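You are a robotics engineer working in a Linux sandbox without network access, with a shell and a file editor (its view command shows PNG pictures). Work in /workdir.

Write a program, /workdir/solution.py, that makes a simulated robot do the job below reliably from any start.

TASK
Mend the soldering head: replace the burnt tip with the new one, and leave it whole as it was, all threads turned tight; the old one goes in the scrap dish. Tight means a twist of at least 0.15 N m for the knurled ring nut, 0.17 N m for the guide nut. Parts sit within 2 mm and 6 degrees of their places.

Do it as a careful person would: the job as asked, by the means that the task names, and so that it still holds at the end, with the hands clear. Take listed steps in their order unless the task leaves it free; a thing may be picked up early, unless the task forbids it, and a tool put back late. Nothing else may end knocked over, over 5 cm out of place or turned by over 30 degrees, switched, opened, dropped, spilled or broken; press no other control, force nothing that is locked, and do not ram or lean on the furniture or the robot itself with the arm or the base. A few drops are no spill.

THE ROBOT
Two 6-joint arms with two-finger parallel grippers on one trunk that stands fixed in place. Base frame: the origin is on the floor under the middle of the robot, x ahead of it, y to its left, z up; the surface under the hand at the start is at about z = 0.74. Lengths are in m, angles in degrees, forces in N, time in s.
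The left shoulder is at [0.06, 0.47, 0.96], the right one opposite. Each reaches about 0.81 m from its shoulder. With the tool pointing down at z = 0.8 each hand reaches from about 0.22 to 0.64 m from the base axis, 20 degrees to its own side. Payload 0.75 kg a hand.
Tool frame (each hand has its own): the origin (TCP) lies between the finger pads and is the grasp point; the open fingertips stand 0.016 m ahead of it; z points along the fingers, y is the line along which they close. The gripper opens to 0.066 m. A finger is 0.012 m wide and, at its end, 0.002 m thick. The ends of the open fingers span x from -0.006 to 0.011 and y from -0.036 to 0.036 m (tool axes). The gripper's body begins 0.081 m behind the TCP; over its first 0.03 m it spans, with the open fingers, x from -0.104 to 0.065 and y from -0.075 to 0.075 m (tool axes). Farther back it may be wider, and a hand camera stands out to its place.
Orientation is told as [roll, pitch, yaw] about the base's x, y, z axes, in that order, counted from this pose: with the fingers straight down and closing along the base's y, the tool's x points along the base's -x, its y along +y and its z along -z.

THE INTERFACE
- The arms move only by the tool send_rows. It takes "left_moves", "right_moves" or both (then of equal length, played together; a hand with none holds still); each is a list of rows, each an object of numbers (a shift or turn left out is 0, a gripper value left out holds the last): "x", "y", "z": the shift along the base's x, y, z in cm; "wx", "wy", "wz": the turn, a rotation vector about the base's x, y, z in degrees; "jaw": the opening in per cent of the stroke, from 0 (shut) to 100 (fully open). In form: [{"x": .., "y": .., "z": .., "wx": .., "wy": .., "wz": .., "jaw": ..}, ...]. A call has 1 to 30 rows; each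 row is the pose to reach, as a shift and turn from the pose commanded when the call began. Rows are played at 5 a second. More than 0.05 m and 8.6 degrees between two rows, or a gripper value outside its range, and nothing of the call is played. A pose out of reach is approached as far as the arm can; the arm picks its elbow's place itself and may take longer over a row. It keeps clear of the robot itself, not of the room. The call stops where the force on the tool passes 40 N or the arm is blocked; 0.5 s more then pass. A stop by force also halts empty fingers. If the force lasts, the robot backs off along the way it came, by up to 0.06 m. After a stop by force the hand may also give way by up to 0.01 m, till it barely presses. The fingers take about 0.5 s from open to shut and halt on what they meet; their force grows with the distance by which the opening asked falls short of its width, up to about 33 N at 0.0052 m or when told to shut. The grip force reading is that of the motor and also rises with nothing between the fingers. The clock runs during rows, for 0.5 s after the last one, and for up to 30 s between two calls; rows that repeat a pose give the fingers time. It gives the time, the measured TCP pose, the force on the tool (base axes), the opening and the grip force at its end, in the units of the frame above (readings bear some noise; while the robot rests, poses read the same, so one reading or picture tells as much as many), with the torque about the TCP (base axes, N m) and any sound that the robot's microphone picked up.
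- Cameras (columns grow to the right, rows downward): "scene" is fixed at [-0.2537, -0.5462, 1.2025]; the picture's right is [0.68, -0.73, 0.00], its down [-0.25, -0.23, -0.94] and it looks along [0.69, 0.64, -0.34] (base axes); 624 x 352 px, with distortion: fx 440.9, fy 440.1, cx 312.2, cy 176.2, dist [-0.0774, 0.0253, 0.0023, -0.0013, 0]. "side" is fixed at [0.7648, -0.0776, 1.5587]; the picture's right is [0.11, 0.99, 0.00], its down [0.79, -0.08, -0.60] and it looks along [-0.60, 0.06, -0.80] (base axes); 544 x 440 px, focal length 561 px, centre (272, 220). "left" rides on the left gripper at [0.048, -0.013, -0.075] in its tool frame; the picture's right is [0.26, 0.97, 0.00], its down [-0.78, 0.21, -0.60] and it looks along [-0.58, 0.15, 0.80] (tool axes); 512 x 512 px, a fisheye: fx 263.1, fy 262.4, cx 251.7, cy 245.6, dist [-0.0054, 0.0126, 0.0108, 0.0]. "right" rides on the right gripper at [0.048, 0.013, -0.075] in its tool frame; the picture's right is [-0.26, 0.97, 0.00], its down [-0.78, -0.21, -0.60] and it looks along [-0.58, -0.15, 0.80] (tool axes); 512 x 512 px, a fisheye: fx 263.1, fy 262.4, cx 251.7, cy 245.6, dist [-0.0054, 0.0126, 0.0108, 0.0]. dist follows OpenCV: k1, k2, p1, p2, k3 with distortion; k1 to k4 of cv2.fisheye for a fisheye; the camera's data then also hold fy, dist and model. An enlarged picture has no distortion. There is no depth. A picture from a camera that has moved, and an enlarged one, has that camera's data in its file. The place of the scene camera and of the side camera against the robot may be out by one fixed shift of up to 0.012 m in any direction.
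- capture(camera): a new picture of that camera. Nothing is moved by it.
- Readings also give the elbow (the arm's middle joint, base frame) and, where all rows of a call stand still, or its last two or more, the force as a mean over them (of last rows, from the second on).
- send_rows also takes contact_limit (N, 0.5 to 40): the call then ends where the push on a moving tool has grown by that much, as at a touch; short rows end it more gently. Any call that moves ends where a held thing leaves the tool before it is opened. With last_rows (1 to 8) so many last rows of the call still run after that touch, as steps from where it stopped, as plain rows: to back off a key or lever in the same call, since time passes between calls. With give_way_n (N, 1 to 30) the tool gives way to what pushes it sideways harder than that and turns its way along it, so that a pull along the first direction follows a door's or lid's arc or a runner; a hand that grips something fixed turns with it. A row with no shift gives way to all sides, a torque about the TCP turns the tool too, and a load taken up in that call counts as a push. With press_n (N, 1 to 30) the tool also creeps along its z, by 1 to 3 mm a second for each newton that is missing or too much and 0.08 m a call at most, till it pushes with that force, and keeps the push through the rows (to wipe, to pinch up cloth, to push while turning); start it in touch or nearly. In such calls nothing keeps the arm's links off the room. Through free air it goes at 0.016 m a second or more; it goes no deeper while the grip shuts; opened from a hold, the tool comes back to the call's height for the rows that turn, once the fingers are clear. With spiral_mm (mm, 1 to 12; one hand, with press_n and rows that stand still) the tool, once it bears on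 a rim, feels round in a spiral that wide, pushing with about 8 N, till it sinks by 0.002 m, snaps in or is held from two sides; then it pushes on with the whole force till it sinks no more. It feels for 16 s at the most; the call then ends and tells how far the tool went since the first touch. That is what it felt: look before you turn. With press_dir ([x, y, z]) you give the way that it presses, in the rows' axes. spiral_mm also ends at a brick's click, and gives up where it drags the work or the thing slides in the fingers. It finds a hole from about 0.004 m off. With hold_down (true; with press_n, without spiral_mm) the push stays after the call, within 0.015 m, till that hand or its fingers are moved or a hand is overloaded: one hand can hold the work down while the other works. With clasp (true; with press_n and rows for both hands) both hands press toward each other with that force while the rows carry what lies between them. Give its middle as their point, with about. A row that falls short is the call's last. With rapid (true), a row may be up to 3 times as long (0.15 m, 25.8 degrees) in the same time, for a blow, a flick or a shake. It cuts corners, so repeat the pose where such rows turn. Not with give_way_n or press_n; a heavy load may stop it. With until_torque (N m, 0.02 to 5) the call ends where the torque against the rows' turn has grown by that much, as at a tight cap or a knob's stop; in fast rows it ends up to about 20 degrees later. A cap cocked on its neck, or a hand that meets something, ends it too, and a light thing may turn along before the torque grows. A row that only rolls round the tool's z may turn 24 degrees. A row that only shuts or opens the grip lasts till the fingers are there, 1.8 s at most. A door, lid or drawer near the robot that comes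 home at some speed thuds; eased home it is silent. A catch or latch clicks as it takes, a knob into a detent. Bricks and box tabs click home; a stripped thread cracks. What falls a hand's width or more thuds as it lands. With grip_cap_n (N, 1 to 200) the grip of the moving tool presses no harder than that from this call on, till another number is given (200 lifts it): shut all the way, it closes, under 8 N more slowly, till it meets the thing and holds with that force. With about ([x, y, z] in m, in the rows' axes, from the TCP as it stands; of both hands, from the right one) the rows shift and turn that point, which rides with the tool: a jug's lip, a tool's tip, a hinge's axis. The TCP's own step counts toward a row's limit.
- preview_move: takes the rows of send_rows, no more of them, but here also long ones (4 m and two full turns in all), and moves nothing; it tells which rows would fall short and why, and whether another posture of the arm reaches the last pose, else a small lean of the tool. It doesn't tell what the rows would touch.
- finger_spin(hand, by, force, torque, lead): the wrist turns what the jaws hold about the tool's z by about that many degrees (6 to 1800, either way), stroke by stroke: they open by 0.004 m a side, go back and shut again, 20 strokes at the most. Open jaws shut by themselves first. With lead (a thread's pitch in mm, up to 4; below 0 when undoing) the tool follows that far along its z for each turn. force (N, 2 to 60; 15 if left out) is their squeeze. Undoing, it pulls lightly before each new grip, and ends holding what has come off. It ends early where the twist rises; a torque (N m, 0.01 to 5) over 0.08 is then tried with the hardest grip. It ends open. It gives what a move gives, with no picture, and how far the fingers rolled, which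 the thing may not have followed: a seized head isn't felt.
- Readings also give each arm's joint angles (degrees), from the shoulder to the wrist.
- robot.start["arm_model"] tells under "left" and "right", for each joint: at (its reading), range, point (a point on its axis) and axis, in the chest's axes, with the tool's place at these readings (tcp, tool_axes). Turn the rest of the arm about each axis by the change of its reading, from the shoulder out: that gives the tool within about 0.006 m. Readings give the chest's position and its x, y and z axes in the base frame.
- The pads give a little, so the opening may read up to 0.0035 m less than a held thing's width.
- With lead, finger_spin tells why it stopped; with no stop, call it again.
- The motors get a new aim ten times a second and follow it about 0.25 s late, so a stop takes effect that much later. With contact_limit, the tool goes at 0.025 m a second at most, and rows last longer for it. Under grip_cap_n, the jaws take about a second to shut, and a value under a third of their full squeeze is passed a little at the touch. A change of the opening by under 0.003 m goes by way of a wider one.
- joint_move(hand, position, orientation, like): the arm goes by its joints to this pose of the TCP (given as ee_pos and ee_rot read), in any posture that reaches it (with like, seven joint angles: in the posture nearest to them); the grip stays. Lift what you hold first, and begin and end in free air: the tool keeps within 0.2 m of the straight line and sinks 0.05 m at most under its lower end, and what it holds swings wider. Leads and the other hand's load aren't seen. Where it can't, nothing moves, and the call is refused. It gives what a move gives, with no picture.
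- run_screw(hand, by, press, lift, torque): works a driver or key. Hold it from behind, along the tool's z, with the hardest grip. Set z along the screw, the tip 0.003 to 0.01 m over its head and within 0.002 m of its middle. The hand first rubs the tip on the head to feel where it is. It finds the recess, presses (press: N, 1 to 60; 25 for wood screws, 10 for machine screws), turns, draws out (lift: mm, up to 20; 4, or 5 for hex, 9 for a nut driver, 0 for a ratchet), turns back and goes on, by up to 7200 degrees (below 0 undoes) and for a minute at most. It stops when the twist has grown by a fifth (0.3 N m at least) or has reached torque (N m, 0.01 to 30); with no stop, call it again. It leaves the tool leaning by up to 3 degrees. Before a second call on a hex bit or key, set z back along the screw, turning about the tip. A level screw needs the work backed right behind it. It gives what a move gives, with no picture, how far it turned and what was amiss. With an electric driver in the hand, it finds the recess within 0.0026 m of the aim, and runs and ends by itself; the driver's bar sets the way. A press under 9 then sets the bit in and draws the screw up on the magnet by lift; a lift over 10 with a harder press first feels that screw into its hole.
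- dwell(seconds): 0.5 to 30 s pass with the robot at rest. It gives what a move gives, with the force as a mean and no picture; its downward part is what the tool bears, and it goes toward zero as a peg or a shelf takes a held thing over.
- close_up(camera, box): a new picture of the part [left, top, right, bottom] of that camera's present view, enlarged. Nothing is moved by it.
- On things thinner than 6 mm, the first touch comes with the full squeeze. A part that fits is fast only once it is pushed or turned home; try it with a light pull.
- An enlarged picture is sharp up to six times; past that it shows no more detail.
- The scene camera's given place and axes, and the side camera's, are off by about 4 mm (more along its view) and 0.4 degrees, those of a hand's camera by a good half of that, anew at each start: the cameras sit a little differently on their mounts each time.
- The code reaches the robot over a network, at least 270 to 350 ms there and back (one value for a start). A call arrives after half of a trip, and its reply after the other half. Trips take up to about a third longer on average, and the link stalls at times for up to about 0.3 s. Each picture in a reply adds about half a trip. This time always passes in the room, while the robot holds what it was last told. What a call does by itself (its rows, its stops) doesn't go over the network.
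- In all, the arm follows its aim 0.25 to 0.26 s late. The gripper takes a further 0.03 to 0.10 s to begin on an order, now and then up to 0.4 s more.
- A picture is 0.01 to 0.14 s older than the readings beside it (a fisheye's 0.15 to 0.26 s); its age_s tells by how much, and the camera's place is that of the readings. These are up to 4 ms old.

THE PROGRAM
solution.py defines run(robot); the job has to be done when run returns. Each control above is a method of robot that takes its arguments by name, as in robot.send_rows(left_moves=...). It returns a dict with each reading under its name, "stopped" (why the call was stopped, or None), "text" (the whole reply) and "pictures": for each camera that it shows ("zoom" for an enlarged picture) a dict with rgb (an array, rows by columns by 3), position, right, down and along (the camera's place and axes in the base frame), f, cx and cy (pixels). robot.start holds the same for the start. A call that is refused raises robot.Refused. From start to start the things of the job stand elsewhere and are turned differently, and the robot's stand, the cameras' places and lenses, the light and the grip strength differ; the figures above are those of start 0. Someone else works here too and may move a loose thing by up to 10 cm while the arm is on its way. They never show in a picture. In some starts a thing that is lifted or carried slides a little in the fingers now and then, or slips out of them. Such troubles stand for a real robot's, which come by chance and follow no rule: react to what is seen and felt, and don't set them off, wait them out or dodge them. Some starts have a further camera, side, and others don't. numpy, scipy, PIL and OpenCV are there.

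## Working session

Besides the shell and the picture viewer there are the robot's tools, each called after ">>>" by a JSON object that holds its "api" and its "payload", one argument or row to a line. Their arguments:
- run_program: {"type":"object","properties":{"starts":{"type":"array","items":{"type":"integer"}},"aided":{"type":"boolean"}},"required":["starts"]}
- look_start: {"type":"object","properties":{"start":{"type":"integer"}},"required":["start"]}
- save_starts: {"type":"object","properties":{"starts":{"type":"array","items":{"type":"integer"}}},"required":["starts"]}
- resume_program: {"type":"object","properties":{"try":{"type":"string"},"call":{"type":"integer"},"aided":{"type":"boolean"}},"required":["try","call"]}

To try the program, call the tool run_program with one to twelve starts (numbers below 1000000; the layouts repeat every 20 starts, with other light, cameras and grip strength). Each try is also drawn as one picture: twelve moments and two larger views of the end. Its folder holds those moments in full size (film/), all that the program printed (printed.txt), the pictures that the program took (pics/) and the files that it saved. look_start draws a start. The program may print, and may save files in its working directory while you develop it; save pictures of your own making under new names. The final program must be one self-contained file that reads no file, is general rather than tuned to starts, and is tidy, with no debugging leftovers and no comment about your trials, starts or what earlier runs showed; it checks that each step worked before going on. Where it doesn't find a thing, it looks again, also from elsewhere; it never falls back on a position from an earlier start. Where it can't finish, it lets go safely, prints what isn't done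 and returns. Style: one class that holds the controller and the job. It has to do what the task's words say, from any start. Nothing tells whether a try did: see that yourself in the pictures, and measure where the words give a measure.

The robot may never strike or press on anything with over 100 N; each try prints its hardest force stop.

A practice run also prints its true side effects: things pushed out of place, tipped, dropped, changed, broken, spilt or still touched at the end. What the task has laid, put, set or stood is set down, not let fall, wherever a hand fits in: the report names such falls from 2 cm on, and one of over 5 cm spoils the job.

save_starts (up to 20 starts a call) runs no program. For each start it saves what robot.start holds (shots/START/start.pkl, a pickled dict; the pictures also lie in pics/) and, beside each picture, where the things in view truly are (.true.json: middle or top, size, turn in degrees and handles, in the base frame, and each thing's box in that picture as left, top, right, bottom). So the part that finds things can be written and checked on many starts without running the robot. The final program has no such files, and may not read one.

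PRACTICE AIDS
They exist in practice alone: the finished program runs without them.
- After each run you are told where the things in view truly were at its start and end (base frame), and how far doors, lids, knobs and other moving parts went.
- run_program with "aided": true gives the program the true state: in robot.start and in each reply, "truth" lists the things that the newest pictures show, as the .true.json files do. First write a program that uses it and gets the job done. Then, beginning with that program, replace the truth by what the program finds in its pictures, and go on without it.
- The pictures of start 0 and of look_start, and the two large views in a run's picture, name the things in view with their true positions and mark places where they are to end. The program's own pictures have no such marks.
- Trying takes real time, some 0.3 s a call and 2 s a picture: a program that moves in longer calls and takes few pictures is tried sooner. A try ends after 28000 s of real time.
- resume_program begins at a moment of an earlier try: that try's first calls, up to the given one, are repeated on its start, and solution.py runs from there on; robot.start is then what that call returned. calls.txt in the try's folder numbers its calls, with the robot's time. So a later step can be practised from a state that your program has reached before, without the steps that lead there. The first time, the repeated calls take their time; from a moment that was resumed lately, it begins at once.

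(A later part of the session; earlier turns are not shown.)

>>> {"api": "run_program", "payload": {
  "starts": [60,61,62,63,64,66,67,68,71,72,77,78],
  "aided": true
}}

```text
start 60: the program ran to its end; ended at 970 s after 466 calls; force stops 0; side effects: none; picture: runs/033_start60/film.png
truly, at the start (base frame, m): new tip middle [0.4, -0.14, 0.778], turned -90.0 degrees; tip sleeve middle [0.35, 0.04, 0.852], turned -90.0 degrees; wire guide middle [0.35, -0.002, 0.878], turned -90.0 degrees; knurled ring nut middle [0.35, 0.04, 0.833], turned -90.0 degrees; guide nut middle [0.35, -0.03, 0.865], turned -90.0 degrees; burnt tip middle [0.35, 0.04, 0.862], turned -90.0 degrees; scrap dish top [0.375, -0.234, 0.752], turned 52.0 degrees; service stand middle [0.35, 0.04, 0.809], turned -90.0 degrees; scrap dish middle [0.375, -0.234, 0.758], turned 52.0 degrees; brown kit board middle [0.35, 0.02, 0.751], turned -90.0 degrees; soldering head leaflet middle [0.589, 0.003, 0.873], turned -92.0 degrees
truly, at the end (base frame, m): new tip middle [0.355, 0.033, 0.862], turned -75.0 degrees; tip sleeve middle [0.355, 0.033, 0.852], turned -90.0 degrees; wire guide middle [0.356, -0.01, 0.878], turned -85.0 degrees; knurled ring nut middle [0.355, 0.033, 0.833], turned 116.0 degrees; guide nut middle [0.358, -0.037, 0.865], turned 2.0 degrees; burnt tip middle [0.379, -0.229, 0.757], turned -17.0 degrees; scrap dish top [0.375, -0.234, 0.752], turned 52.0 degrees; scrap dish middle [0.375, -0.234, 0.758], turned 52.0 degrees
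DROP guide nut hover
take off the guide nut: the guide nut left the fingers
scrap the burnt tip: the burnt tip is not seen where it was set down
DROP guide nut high
fit the guide nut: the guide nut left the fingers
The head is whole again with its new tip.

start 61: the program ran to its end; ended at 923 s after 445 calls; force stops 0; side effects: none; picture: runs/033_start61/film.png
truly, at the start (base frame, m): new tip middle [0.45, -0.14, 0.778], turned -90.0 degrees; tip sleeve middle [0.4, 0.04, 0.852], turned -90.0 degrees; wire guide middle [0.4, -0.002, 0.878], turned -90.0 degrees; knurled ring nut middle [0.4, 0.04, 0.833], turned -90.0 degrees; guide nut middle [0.4, -0.03, 0.865], turned -90.0 degrees; burnt tip middle [0.4, 0.04, 0.862], turned -90.0 degrees; scrap dish top [0.435, -0.218, 0.752], turned 25.0 degrees; service stand middle [0.4, 0.04, 0.809], turned -90.0 degrees; brown kit board middle [0.4, 0.02, 0.751], turned -90.0 degrees; scrap dish middle [0.435, -0.218, 0.758], turned 25.0 degrees; soldering head leaflet middle [0.687, -0.016, 0.873], turned -81.0 degrees
truly, at the end (base frame, m): new tip middle [0.402, 0.035, 0.862], turned -102.0 degrees; tip sleeve middle [0.402, 0.035, 0.852], turned -58.0 degrees; wire guide middle [0.401, -0.007, 0.878], turned -92.0 degrees; knurled ring nut middle [0.402, 0.035, 0.833], turned 122.0 degrees; guide nut middle [0.4, -0.035, 0.865], turned 34.0 degrees; burnt tip middle [0.432, -0.216, 0.757], turned 71.0 degrees; scrap dish top [0.435, -0.219, 0.752], turned 25.0 degrees; scrap dish middle [0.435, -0.219, 0.758], turned 25.0 degrees
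DROP guide nut hover
take off the guide nut: the guide nut left the fingers
take off the wire guide: the wire guide left the fingers
DROP sleeve hover
take off the sleeve and the ring nut: the sleeve left the fingers
DROP new tip hover
fit the new tip: the new tip left the fingers
DROP guide nut hover
fit the guide nut: the guide nut left the fingers
The head is whole again with its new tip.

start 62: the program ran to its end; ended at 1048 s after 505 calls; force stops 0; side effects: none; picture: runs/033_start62/film.png
truly, at the start (base frame, m): new tip middle [0.4, -0.09, 0.778], turned -90.0 degrees; tip sleeve middle [0.35, 0.09, 0.852], turned -90.0 degrees; wire guide middle [0.35, 0.048, 0.878], turned -90.0 degrees; knurled ring nut middle [0.35, 0.09, 0.833], turned -90.0 degrees; guide nut middle [0.35, 0.02, 0.865], turned -90.0 degrees; burnt tip middle [0.35, 0.09, 0.862], turned -90.0 degrees; scrap dish top [0.33, -0.123, 0.752], turned 86.0 degrees; scrap dish middle [0.33, -0.123, 0.758], turned 86.0 degrees; service stand middle [0.35, 0.09, 0.809], turned -90.0 degrees; brown kit board middle [0.35, 0.07, 0.751], turned -90.0 degrees; soldering head leaflet middle [0.613, -0.011, 0.873], turned -93.0 degrees
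truly, at the end (base frame, m): new tip middle [0.346, 0.087, 0.862], turned -74.0 degrees; tip sleeve middle [0.346, 0.087, 0.852], turned -92.0 degrees; wire guide middle [0.347, 0.044, 0.878], turned -89.0 degrees; knurled ring nut middle [0.346, 0.087, 0.833], turned 98.0 degrees; guide nut middle [0.347, 0.017, 0.865], turned 10.0 degrees; burnt tip middle [0.337, -0.129, 0.757], turned 47.0 degrees; scrap dish top [0.33, -0.123, 0.752], turned 87.0 degrees; scrap dish middle [0.33, -0.123, 0.758], turned 87.0 degrees; service stand middle [0.346, 0.087, 0.809], turned -89.0 degrees
DROP wire guide lift
take off the wire guide: the wire guide left the fingers
DROP burnt tip hover
scrap the burnt tip: the burnt tip left the fingers
scrap the burnt tip: no arm can take the burnt tip
scrap the burnt tip: no arm can take the burnt tip
scrap the burnt tip: no arm can take the burnt tip
scrap the burnt tip: no arm can take the burnt tip
scrap the burnt tip: no arm can take the burnt tip
DROP guide nut lift
fit the guide nut: the guide nut left the fingers
DROP guide nut hover
fit the guide nut: the guide nut left the fingers
Not done: scrap the burnt tip

start 63: the program ran to its end; ended at 954 s after 454 calls; force stops 0; side effects: none; picture: runs/033_start63/film.png
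truly, at the start (base frame, m): new tip middle [0.4, 0.06, 0.778], turned -90.0 degrees; tip sleeve middle [0.35, 0.24, 0.852], turned -90.0 degrees; wire guide middle [0.35, 0.198, 0.878], turned -90.0 degrees; knurled ring nut middle [0.35, 0.24, 0.833], turned -90.0 degrees; guide nut middle [0.35, 0.17, 0.865], turned -90.0 degrees; burnt tip middle [0.35, 0.24, 0.862], turned -90.0 degrees; scrap dish top [0.409, -0.041, 0.752], turned 127.0 degrees; service stand middle [0.35, 0.24, 0.809], turned -90.0 degrees; brown kit board middle [0.35, 0.22, 0.751], turned -90.0 degrees; scrap dish middle [0.409, -0.041, 0.758], turned 127.0 degrees; soldering head leaflet middle [0.636, 0.157, 0.873], turned -99.0 degrees
truly, at the end (base frame, m): new tip middle [0.344, 0.237, 0.862], turned -94.0 degrees; tip sleeve middle [0.344, 0.237, 0.852], turned -108.0 degrees; wire guide middle [0.342, 0.195, 0.878], turned -92.0 degrees; knurled ring nut middle [0.344, 0.238, 0.833], turned 107.0 degrees; guide nut middle [0.341, 0.168, 0.865], turned 31.0 degrees; burnt tip middle [0.399, -0.071, 0.753], turned 40.0 degrees; scrap dish top [0.409, -0.042, 0.752], turned 127.0 degrees; service stand middle [0.344, 0.238, 0.809], turned -93.0 degrees; brown kit board middle [0.35, 0.22, 0.751], turned -90.0 degrees; soldering head leaflet middle [0.636, 0.157, 0.873], turned -99.0 degrees
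take off the wire guide: the wire guide left the fingers
DROP burnt tip lift
scrap the burnt tip: the burnt tip left the fingers
DROP burnt tip hover
scrap the burnt tip: the burnt tip left the fingers
DROP sleeve hover
fit the sleeve and the ring nut: the sleeve left the fingers
DROP wire guide lift
fit the wire guide: the wire guide left the fingers
The head is whole again with its new tip.

start 64: the program ran to its end; ended at 781 s after 358 calls; force stops 0; side effects: none; picture: runs/033_start64/film.png
truly, at the start (base frame, m): new tip middle [0.45, -0.09, 0.778], turned -90.0 degrees; tip sleeve middle [0.4, 0.09, 0.852], turned -90.0 degrees; wire guide middle [0.4, 0.048, 0.878], turned -90.0 degrees; knurled ring nut middle [0.4, 0.09, 0.833], turned -90.0 degrees; guide nut middle [0.4, 0.02, 0.865], turned -90.0 degrees; burnt tip middle [0.4, 0.09, 0.862], turned -90.0 degrees; scrap dish top [0.456, -0.182, 0.752], turned 94.0 degrees; service stand middle [0.4, 0.09, 0.809], turned -90.0 degrees; scrap dish middle [0.456, -0.182, 0.758], turned 94.0 degrees; brown kit board middle [0.4, 0.07, 0.751], turned -90.0 degrees
truly, at the end (base frame, m): new tip middle [0.391, 0.089, 0.862], turned -78.0 degrees; tip sleeve middle [0.391, 0.089, 0.852], turned -87.0 degrees; wire guide middle [0.389, 0.047, 0.878], turned -94.0 degrees; knurled ring nut middle [0.391, 0.089, 0.833], turned 51.0 degrees; guide nut middle [0.486, 0.014, 0.755], turned 76.0 degrees; burnt tip middle [0.46, -0.177, 0.757], turned 7.0 degrees; scrap dish top [0.457, -0.182, 0.752], turned 94.0 degrees; scrap dish middle [0.457, -0.182, 0.758], turned 94.0 degrees; service stand middle [0.391, 0.089, 0.809], turned -93.0 degrees
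DROP guide nut hover
fit the guide nut: the guide nut left the fingers
fit the guide nut: no arm can take the guide nut
fit the guide nut: no arm can take the guide nut
fit the guide nut: no arm can take the guide nut
fit the guide nut: no arm can take the guide nut
fit the guide nut: no arm can take the guide nut
Not done: fit the guide nut; tighten the guide nut

start 66: the program ran to its end; ended at 958 s after 479 calls; force stops 0; side effects: none; picture: runs/033_start66/film.png
truly, at the start (base frame, m): new tip middle [0.45, 0.01, 0.778], turned -90.0 degrees; tip sleeve middle [0.4, 0.19, 0.852], turned -90.0 degrees; wire guide middle [0.4, 0.148, 0.878], turned -90.0 degrees; knurled ring nut middle [0.4, 0.19, 0.833], turned -90.0 degrees; guide nut middle [0.4, 0.12, 0.865], turned -90.0 degrees; burnt tip middle [0.4, 0.19, 0.862], turned -90.0 degrees; scrap dish top [0.355, 0.005, 0.752], turned -90.0 degrees; scrap dish middle [0.355, 0.005, 0.758], turned -90.0 degrees; service stand middle [0.4, 0.19, 0.809], turned -90.0 degrees; brown kit board middle [0.4, 0.17, 0.751], turned -90.0 degrees; soldering head leaflet middle [0.667, 0.091, 0.873], turned -85.0 degrees
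truly, at the end (base frame, m): new tip middle [0.397, 0.186, 0.862], turned -90.0 degrees; tip sleeve middle [0.397, 0.186, 0.852], turned -85.0 degrees; wire guide middle [0.399, 0.144, 0.878], turned -87.0 degrees; knurled ring nut middle [0.398, 0.186, 0.833], turned 133.0 degrees; guide nut middle [0.4, 0.117, 0.865], turned 31.0 degrees; burnt tip middle [0.352, 0.008, 0.757], turned -143.0 degrees; scrap dish top [0.355, 0.005, 0.752], turned -90.0 degrees; service stand middle [0.398, 0.186, 0.809], turned -88.0 degrees; brown kit board middle [0.4, 0.17, 0.751], turned -90.0 degrees
DROP burnt tip hover
scrap the burnt tip: the burnt tip left the fingers
The head is whole again with its new tip.

start 67: the program ran to its end; ended at 984 s after 466 calls; force stops 0; side effects: none; picture: runs/033_start67/film.png
truly, at the start (base frame, m): new tip middle [0.45, 0.01, 0.778], turned -90.0 degrees; tip sleeve middle [0.4, 0.19, 0.852], turned -90.0 degrees; wire guide middle [0.4, 0.148, 0.878], turned -90.0 degrees; knurled ring nut middle [0.4, 0.19, 0.833], turned -90.0 degrees; guide nut middle [0.4, 0.12, 0.865], turned -90.0 degrees; burnt tip middle [0.4, 0.19, 0.862], turned -90.0 degrees; scrap dish top [0.434, -0.064, 0.752], turned 9.0 degrees; scrap dish middle [0.434, -0.064, 0.758], turned 9.0 degrees; service stand middle [0.4, 0.19, 0.809], turned -90.0 degrees; brown kit board middle [0.4, 0.17, 0.751], turned -90.0 degrees
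truly, at the end (base frame, m): new tip middle [0.397, 0.187, 0.862], turned -87.0 degrees; tip sleeve middle [0.398, 0.186, 0.852], turned -70.0 degrees; wire guide middle [0.4, 0.144, 0.878], turned -86.0 degrees; knurled ring nut middle [0.397, 0.187, 0.833], turned 146.0 degrees; guide nut middle [0.23, 0.094, 0.752], turned 180.0 degrees; burnt tip middle [0.428, -0.059, 0.757], turned -130.0 degrees; scrap dish top [0.434, -0.064, 0.752], turned 9.0 degrees; service stand middle [0.397, 0.187, 0.809], turned -86.0 degrees; brown kit board middle [0.4, 0.17, 0.751], turned -90.0 degrees; soldering head leaflet middle [0.679, 0.164, 0.873], turned -103.0 degrees
DROP sleeve lift
take off the sleeve and the ring nut: the sleeve left the fingers
take off the sleeve and the ring nut: the burnt tip came along in the sleeve
DROP sleeve hover
fit the sleeve and the ring nut: the sleeve left the fingers
DROP guide nut lift
fit the guide nut: the guide nut left the fingers
DROP guide nut hover
fit the guide nut: the guide nut left the fingers
fit the guide nut: the fingers did not close on the guide nut
fit the guide nut: the left hand cannot reach [231.  80. 776.]
fit the guide nut: the left hand cannot reach [231.  80. 776.]
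fit the guide nut: the left hand cannot reach [231.  80. 776.]
Not done: fit the guide nut; tighten the guide nut

start 68: the program ran to its end; ended at 558 s after 264 calls; force stops 0; side effects: none; picture: runs/033_start68/film.png
truly, at the start (base frame, m): new tip middle [0.4, -0.04, 0.778], turned -90.0 degrees; tip sleeve middle [0.35, 0.14, 0.852], turned -90.0 degrees; wire guide middle [0.35, 0.098, 0.878], turned -90.0 degrees; knurled ring nut middle [0.35, 0.14, 0.833], turned -90.0 degrees; guide nut middle [0.35, 0.07, 0.865], turned -90.0 degrees; burnt tip middle [0.35, 0.14, 0.862], turned -90.0 degrees; scrap dish top [0.4, -0.138, 0.752], turned 88.0 degrees; scrap dish middle [0.4, -0.138, 0.758], turned 88.0 degrees; service stand middle [0.35, 0.14, 0.809], turned -90.0 degrees; brown kit board middle [0.35, 0.12, 0.751], turned -90.0 degrees; soldering head leaflet middle [0.6, 0.072, 0.873], turned -86.0 degrees
truly, at the end (base frame, m): new tip middle [0.422, 0.145, 0.758], turned -57.0 degrees; tip sleeve middle [0.294, 0.333, 0.769], turned -74.0 degrees; wire guide middle [0.352, 0.315, 0.781], turned -90.0 degrees; knurled ring nut middle [0.294, 0.333, 0.759], turned 120.0 degrees; guide nut middle [0.291, 0.283, 0.758], turned 63.0 degrees; burnt tip middle [0.4, -0.138, 0.757], turned -153.0 degrees; scrap dish top [0.4, -0.138, 0.752], turned 88.0 degrees; service stand middle [0.348, 0.139, 0.809], turned -90.0 degrees; scrap dish middle [0.4, -0.138, 0.758], turned 88.0 degrees; brown kit board middle [0.35, 0.12, 0.751], turned -90.0 degrees; soldering head leaflet middle [0.6, 0.072, 0.873], turned -86.0 degrees
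DROP burnt tip lift
scrap the burnt tip: the burnt tip left the fingers
fit the new tip: the new tip does not sit on the head
fit the new tip: no arm can take the new tip
fit the new tip: no arm can take the new tip
fit the new tip: no arm can take the new tip
fit the new tip: no arm can take the new tip
fit the new tip: no arm can take the new tip
Not done: fit the new tip; fit the sleeve and the ring nut; tighten the ring nut; fit the wire guide; fit the guide nut; tighten the guide nut

start 71: the program ran to its end; ended at 822 s after 388 calls; force stops 0; side effects: none; picture: runs/033_start71/film.png
truly, at the start (base frame, m): new tip middle [0.5, -0.09, 0.778], turned -90.0 degrees; tip sleeve middle [0.45, 0.09, 0.852], turned -90.0 degrees; wire guide middle [0.45, 0.048, 0.878], turned -90.0 degrees; knurled ring nut middle [0.45, 0.09, 0.833], turned -90.0 degrees; guide nut middle [0.45, 0.02, 0.865], turned -90.0 degrees; burnt tip middle [0.45, 0.09, 0.862], turned -90.0 degrees; scrap dish top [0.405, -0.095, 0.752], turned -90.0 degrees; scrap dish middle [0.405, -0.095, 0.758], turned -90.0 degrees; service stand middle [0.45, 0.09, 0.809], turned -90.0 degrees; brown kit board middle [0.45, 0.07, 0.751], turned -90.0 degrees; soldering head leaflet middle [0.704, 0.074, 0.873], turned -83.0 degrees
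truly, at the end (base frame, m): new tip middle [0.437, 0.097, 0.881], turned -74.0 degrees; tip sleeve middle [0.394, 0.283, 0.769], turned -69.0 degrees; wire guide middle [0.379, 0.115, 0.76], turned -53.0 degrees; knurled ring nut middle [0.394, 0.283, 0.759], turned 146.0 degrees; guide nut middle [0.391, 0.234, 0.758], turned 168.0 degrees; burnt tip middle [0.399, -0.089, 0.757], turned 53.0 degrees; scrap dish top [0.405, -0.095, 0.752], turned -90.0 degrees; scrap dish middle [0.405, -0.095, 0.758], turned -90.0 degrees; service stand middle [0.447, 0.089, 0.809], turned -91.0 degrees
DROP wire guide lift
take off the wire guide: the wire guide left the fingers
take off the wire guide: the wire guide is not where it was
take off the wire guide: the wire guide is not where it was
take off the wire guide: the wire guide is not where it was
DROP new tip high
fit the new tip: the new tip left the fingers
fit the new tip: no arm can take the new tip
fit the new tip: no arm can take the new tip
fit the new tip: no arm can take the new tip
fit the new tip: no arm can take the new tip
fit the new tip: no arm can take the new tip
Not done: fit the new tip; fit the sleeve and the ring nut; tighten the ring nut; fit the wire guide; fit the guide nut; tighten the guide nut

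start 72: the program ran to its end; ended at 1066 s after 516 calls; force stops 0; side effects: none; picture: runs/033_start72/film.png
truly, at the start (base frame, m): new tip middle [0.45, -0.09, 0.778], turned -90.0 degrees; tip sleeve middle [0.4, 0.09, 0.852], turned -90.0 degrees; wire guide middle [0.4, 0.048, 0.878], turned -90.0 degrees; knurled ring nut middle [0.4, 0.09, 0.833], turned -90.0 degrees; guide nut middle [0.4, 0.02, 0.865], turned -90.0 degrees; burnt tip middle [0.4, 0.09, 0.862], turned -90.0 degrees; scrap dish top [0.355, -0.095, 0.752], turned -90.0 degrees; scrap dish middle [0.355, -0.095, 0.758], turned -90.0 degrees; service stand middle [0.4, 0.09, 0.809], turned -90.0 degrees; brown kit board middle [0.4, 0.07, 0.751], turned -90.0 degrees; soldering head leaflet middle [0.705, 0.022, 0.873], turned -99.0 degrees
truly, at the end (base frame, m): new tip middle [0.397, 0.084, 0.862], turned -80.0 degrees; tip sleeve middle [0.398, 0.084, 0.852], turned -89.0 degrees; wire guide middle [0.401, 0.042, 0.878], turned -86.0 degrees; knurled ring nut middle [0.397, 0.084, 0.833], turned 124.0 degrees; guide nut middle [0.403, 0.014, 0.865], turned 46.0 degrees; burnt tip middle [0.351, -0.09, 0.757], turned -132.0 degrees; scrap dish top [0.355, -0.095, 0.752], turned -90.0 degrees; service stand middle [0.397, 0.084, 0.809], turned -86.0 degrees; scrap dish middle [0.355, -0.095, 0.758], turned -90.0 degrees
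DROP burnt tip hover
scrap the burnt tip: the burnt tip left the fingers
DROP new tip hover
fit the new tip: the new tip left the fingers
DROP sleeve hover
fit the sleeve and the ring nut: the sleeve left the fingers
DROP wire guide lift
fit the wire guide: the wire guide left the fingers
The head is whole again with its new tip.

start 77: the program ran to its end; ended at 972 s after 448 calls; force stops 0; side effects: none; picture: runs/033_start77/film.png
truly, at the start (base frame, m): new tip middle [0.45, -0.09, 0.778], turned -90.0 degrees; tip sleeve middle [0.4, 0.09, 0.852], turned -90.0 degrees; wire guide middle [0.4, 0.048, 0.878], turned -90.0 degrees; knurled ring nut middle [0.4, 0.09, 0.833], turned -90.0 degrees; guide nut middle [0.4, 0.02, 0.865], turned -90.0 degrees; burnt tip middle [0.4, 0.09, 0.862], turned -90.0 degrees; scrap dish top [0.402, -0.17, 0.752], turned 36.0 degrees; scrap dish middle [0.402, -0.17, 0.758], turned 36.0 degrees; service stand middle [0.4, 0.09, 0.809], turned -90.0 degrees; brown kit board middle [0.4, 0.07, 0.751], turned -90.0 degrees; soldering head leaflet middle [0.67, 0.073, 0.873], turned -86.0 degrees
truly, at the end (base frame, m): new tip middle [0.397, 0.087, 0.862], turned -79.0 degrees; tip sleeve middle [0.397, 0.087, 0.852], turned -76.0 degrees; wire guide middle [0.399, 0.045, 0.878], turned -89.0 degrees; knurled ring nut middle [0.397, 0.087, 0.833], turned 107.0 degrees; guide nut middle [0.399, 0.017, 0.865], turned 34.0 degrees; burnt tip middle [0.398, -0.169, 0.757], turned -95.0 degrees; scrap dish top [0.402, -0.17, 0.752], turned 36.0 degrees; scrap dish middle [0.402, -0.17, 0.758], turned 36.0 degrees; service stand middle [0.397, 0.087, 0.809], turned -89.0 degrees; brown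 kit board middle [0.4, 0.07, 0.751], turned -90.0 degrees
DROP guide nut hover
take off the guide nut: the guide nut left the fingers
DROP sleeve hover
take off the sleeve and the ring nut: the sleeve left the fingers
DROP burnt tip hover
scrap the burnt tip: the burnt tip left the fingers
scrap the burnt tip: no arm can take the burnt tip
scrap the burnt tip: no arm can take the burnt tip
scrap the burnt tip: no arm can take the burnt tip
scrap the burnt tip: no arm can take the burnt tip
scrap the burnt tip: no arm can take the burnt tip
DROP new tip hover
fit the new tip: the new tip left the fingers
Not done: scrap the burnt tip

start 78: the program ran to its end; ended at 973 s after 462 calls; force stops 0; side effects: head burnt was dropped, not set down; picture: runs/033_start78/film.png
truly, at the start (base frame, m): new tip middle [0.4, -0.04, 0.778], turned -90.0 degrees; tip sleeve middle [0.35, 0.14, 0.852], turned -90.0 degrees; wire guide middle [0.35, 0.098, 0.878], turned -90.0 degrees; knurled ring nut middle [0.35, 0.14, 0.833], turned -90.0 degrees; guide nut middle [0.35, 0.07, 0.865], turned -90.0 degrees; burnt tip middle [0.35, 0.14, 0.862], turned -90.0 degrees; scrap dish top [0.368, -0.134, 0.752], turned 68.0 degrees; scrap dish middle [0.368, -0.134, 0.758], turned 68.0 degrees; service stand middle [0.35, 0.14, 0.809], turned -90.0 degrees; brown kit board middle [0.35, 0.12, 0.751], turned -90.0 degrees; soldering head leaflet middle [0.646, 0.043, 0.873], turned -107.0 degrees
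truly, at the end (base frame, m): new tip middle [0.344, 0.137, 0.862], turned -78.0 degrees; tip sleeve middle [0.344, 0.137, 0.852], turned -90.0 degrees; wire guide middle [0.341, 0.094, 0.878], turned -93.0 degrees; knurled ring nut middle [0.343, 0.136, 0.833], turned 100.0 degrees; guide nut middle [0.339, 0.067, 0.865], turned 56.0 degrees; burnt tip middle [0.366, 0.09, 0.78], turned 68.0 degrees; scrap dish top [0.368, -0.134, 0.752], turned 68.0 degrees; service stand middle [0.343, 0.136, 0.809], turned -94.0 degrees; scrap dish middle [0.368, -0.134, 0.758], turned 68.0 degrees; brown kit board middle [0.35, 0.12, 0.751], turned -90.0 degrees
DROP burnt tip lift
scrap the burnt tip: the burnt tip left the fingers
scrap the burnt tip: no arm can take the burnt tip
scrap the burnt tip: no arm can take the burnt tip
scrap the burnt tip: no arm can take the burnt tip
scrap the burnt tip: no arm can take the burnt tip
scrap the burnt tip: no arm can take the burnt tip
Not done: scrap the burnt tip
```

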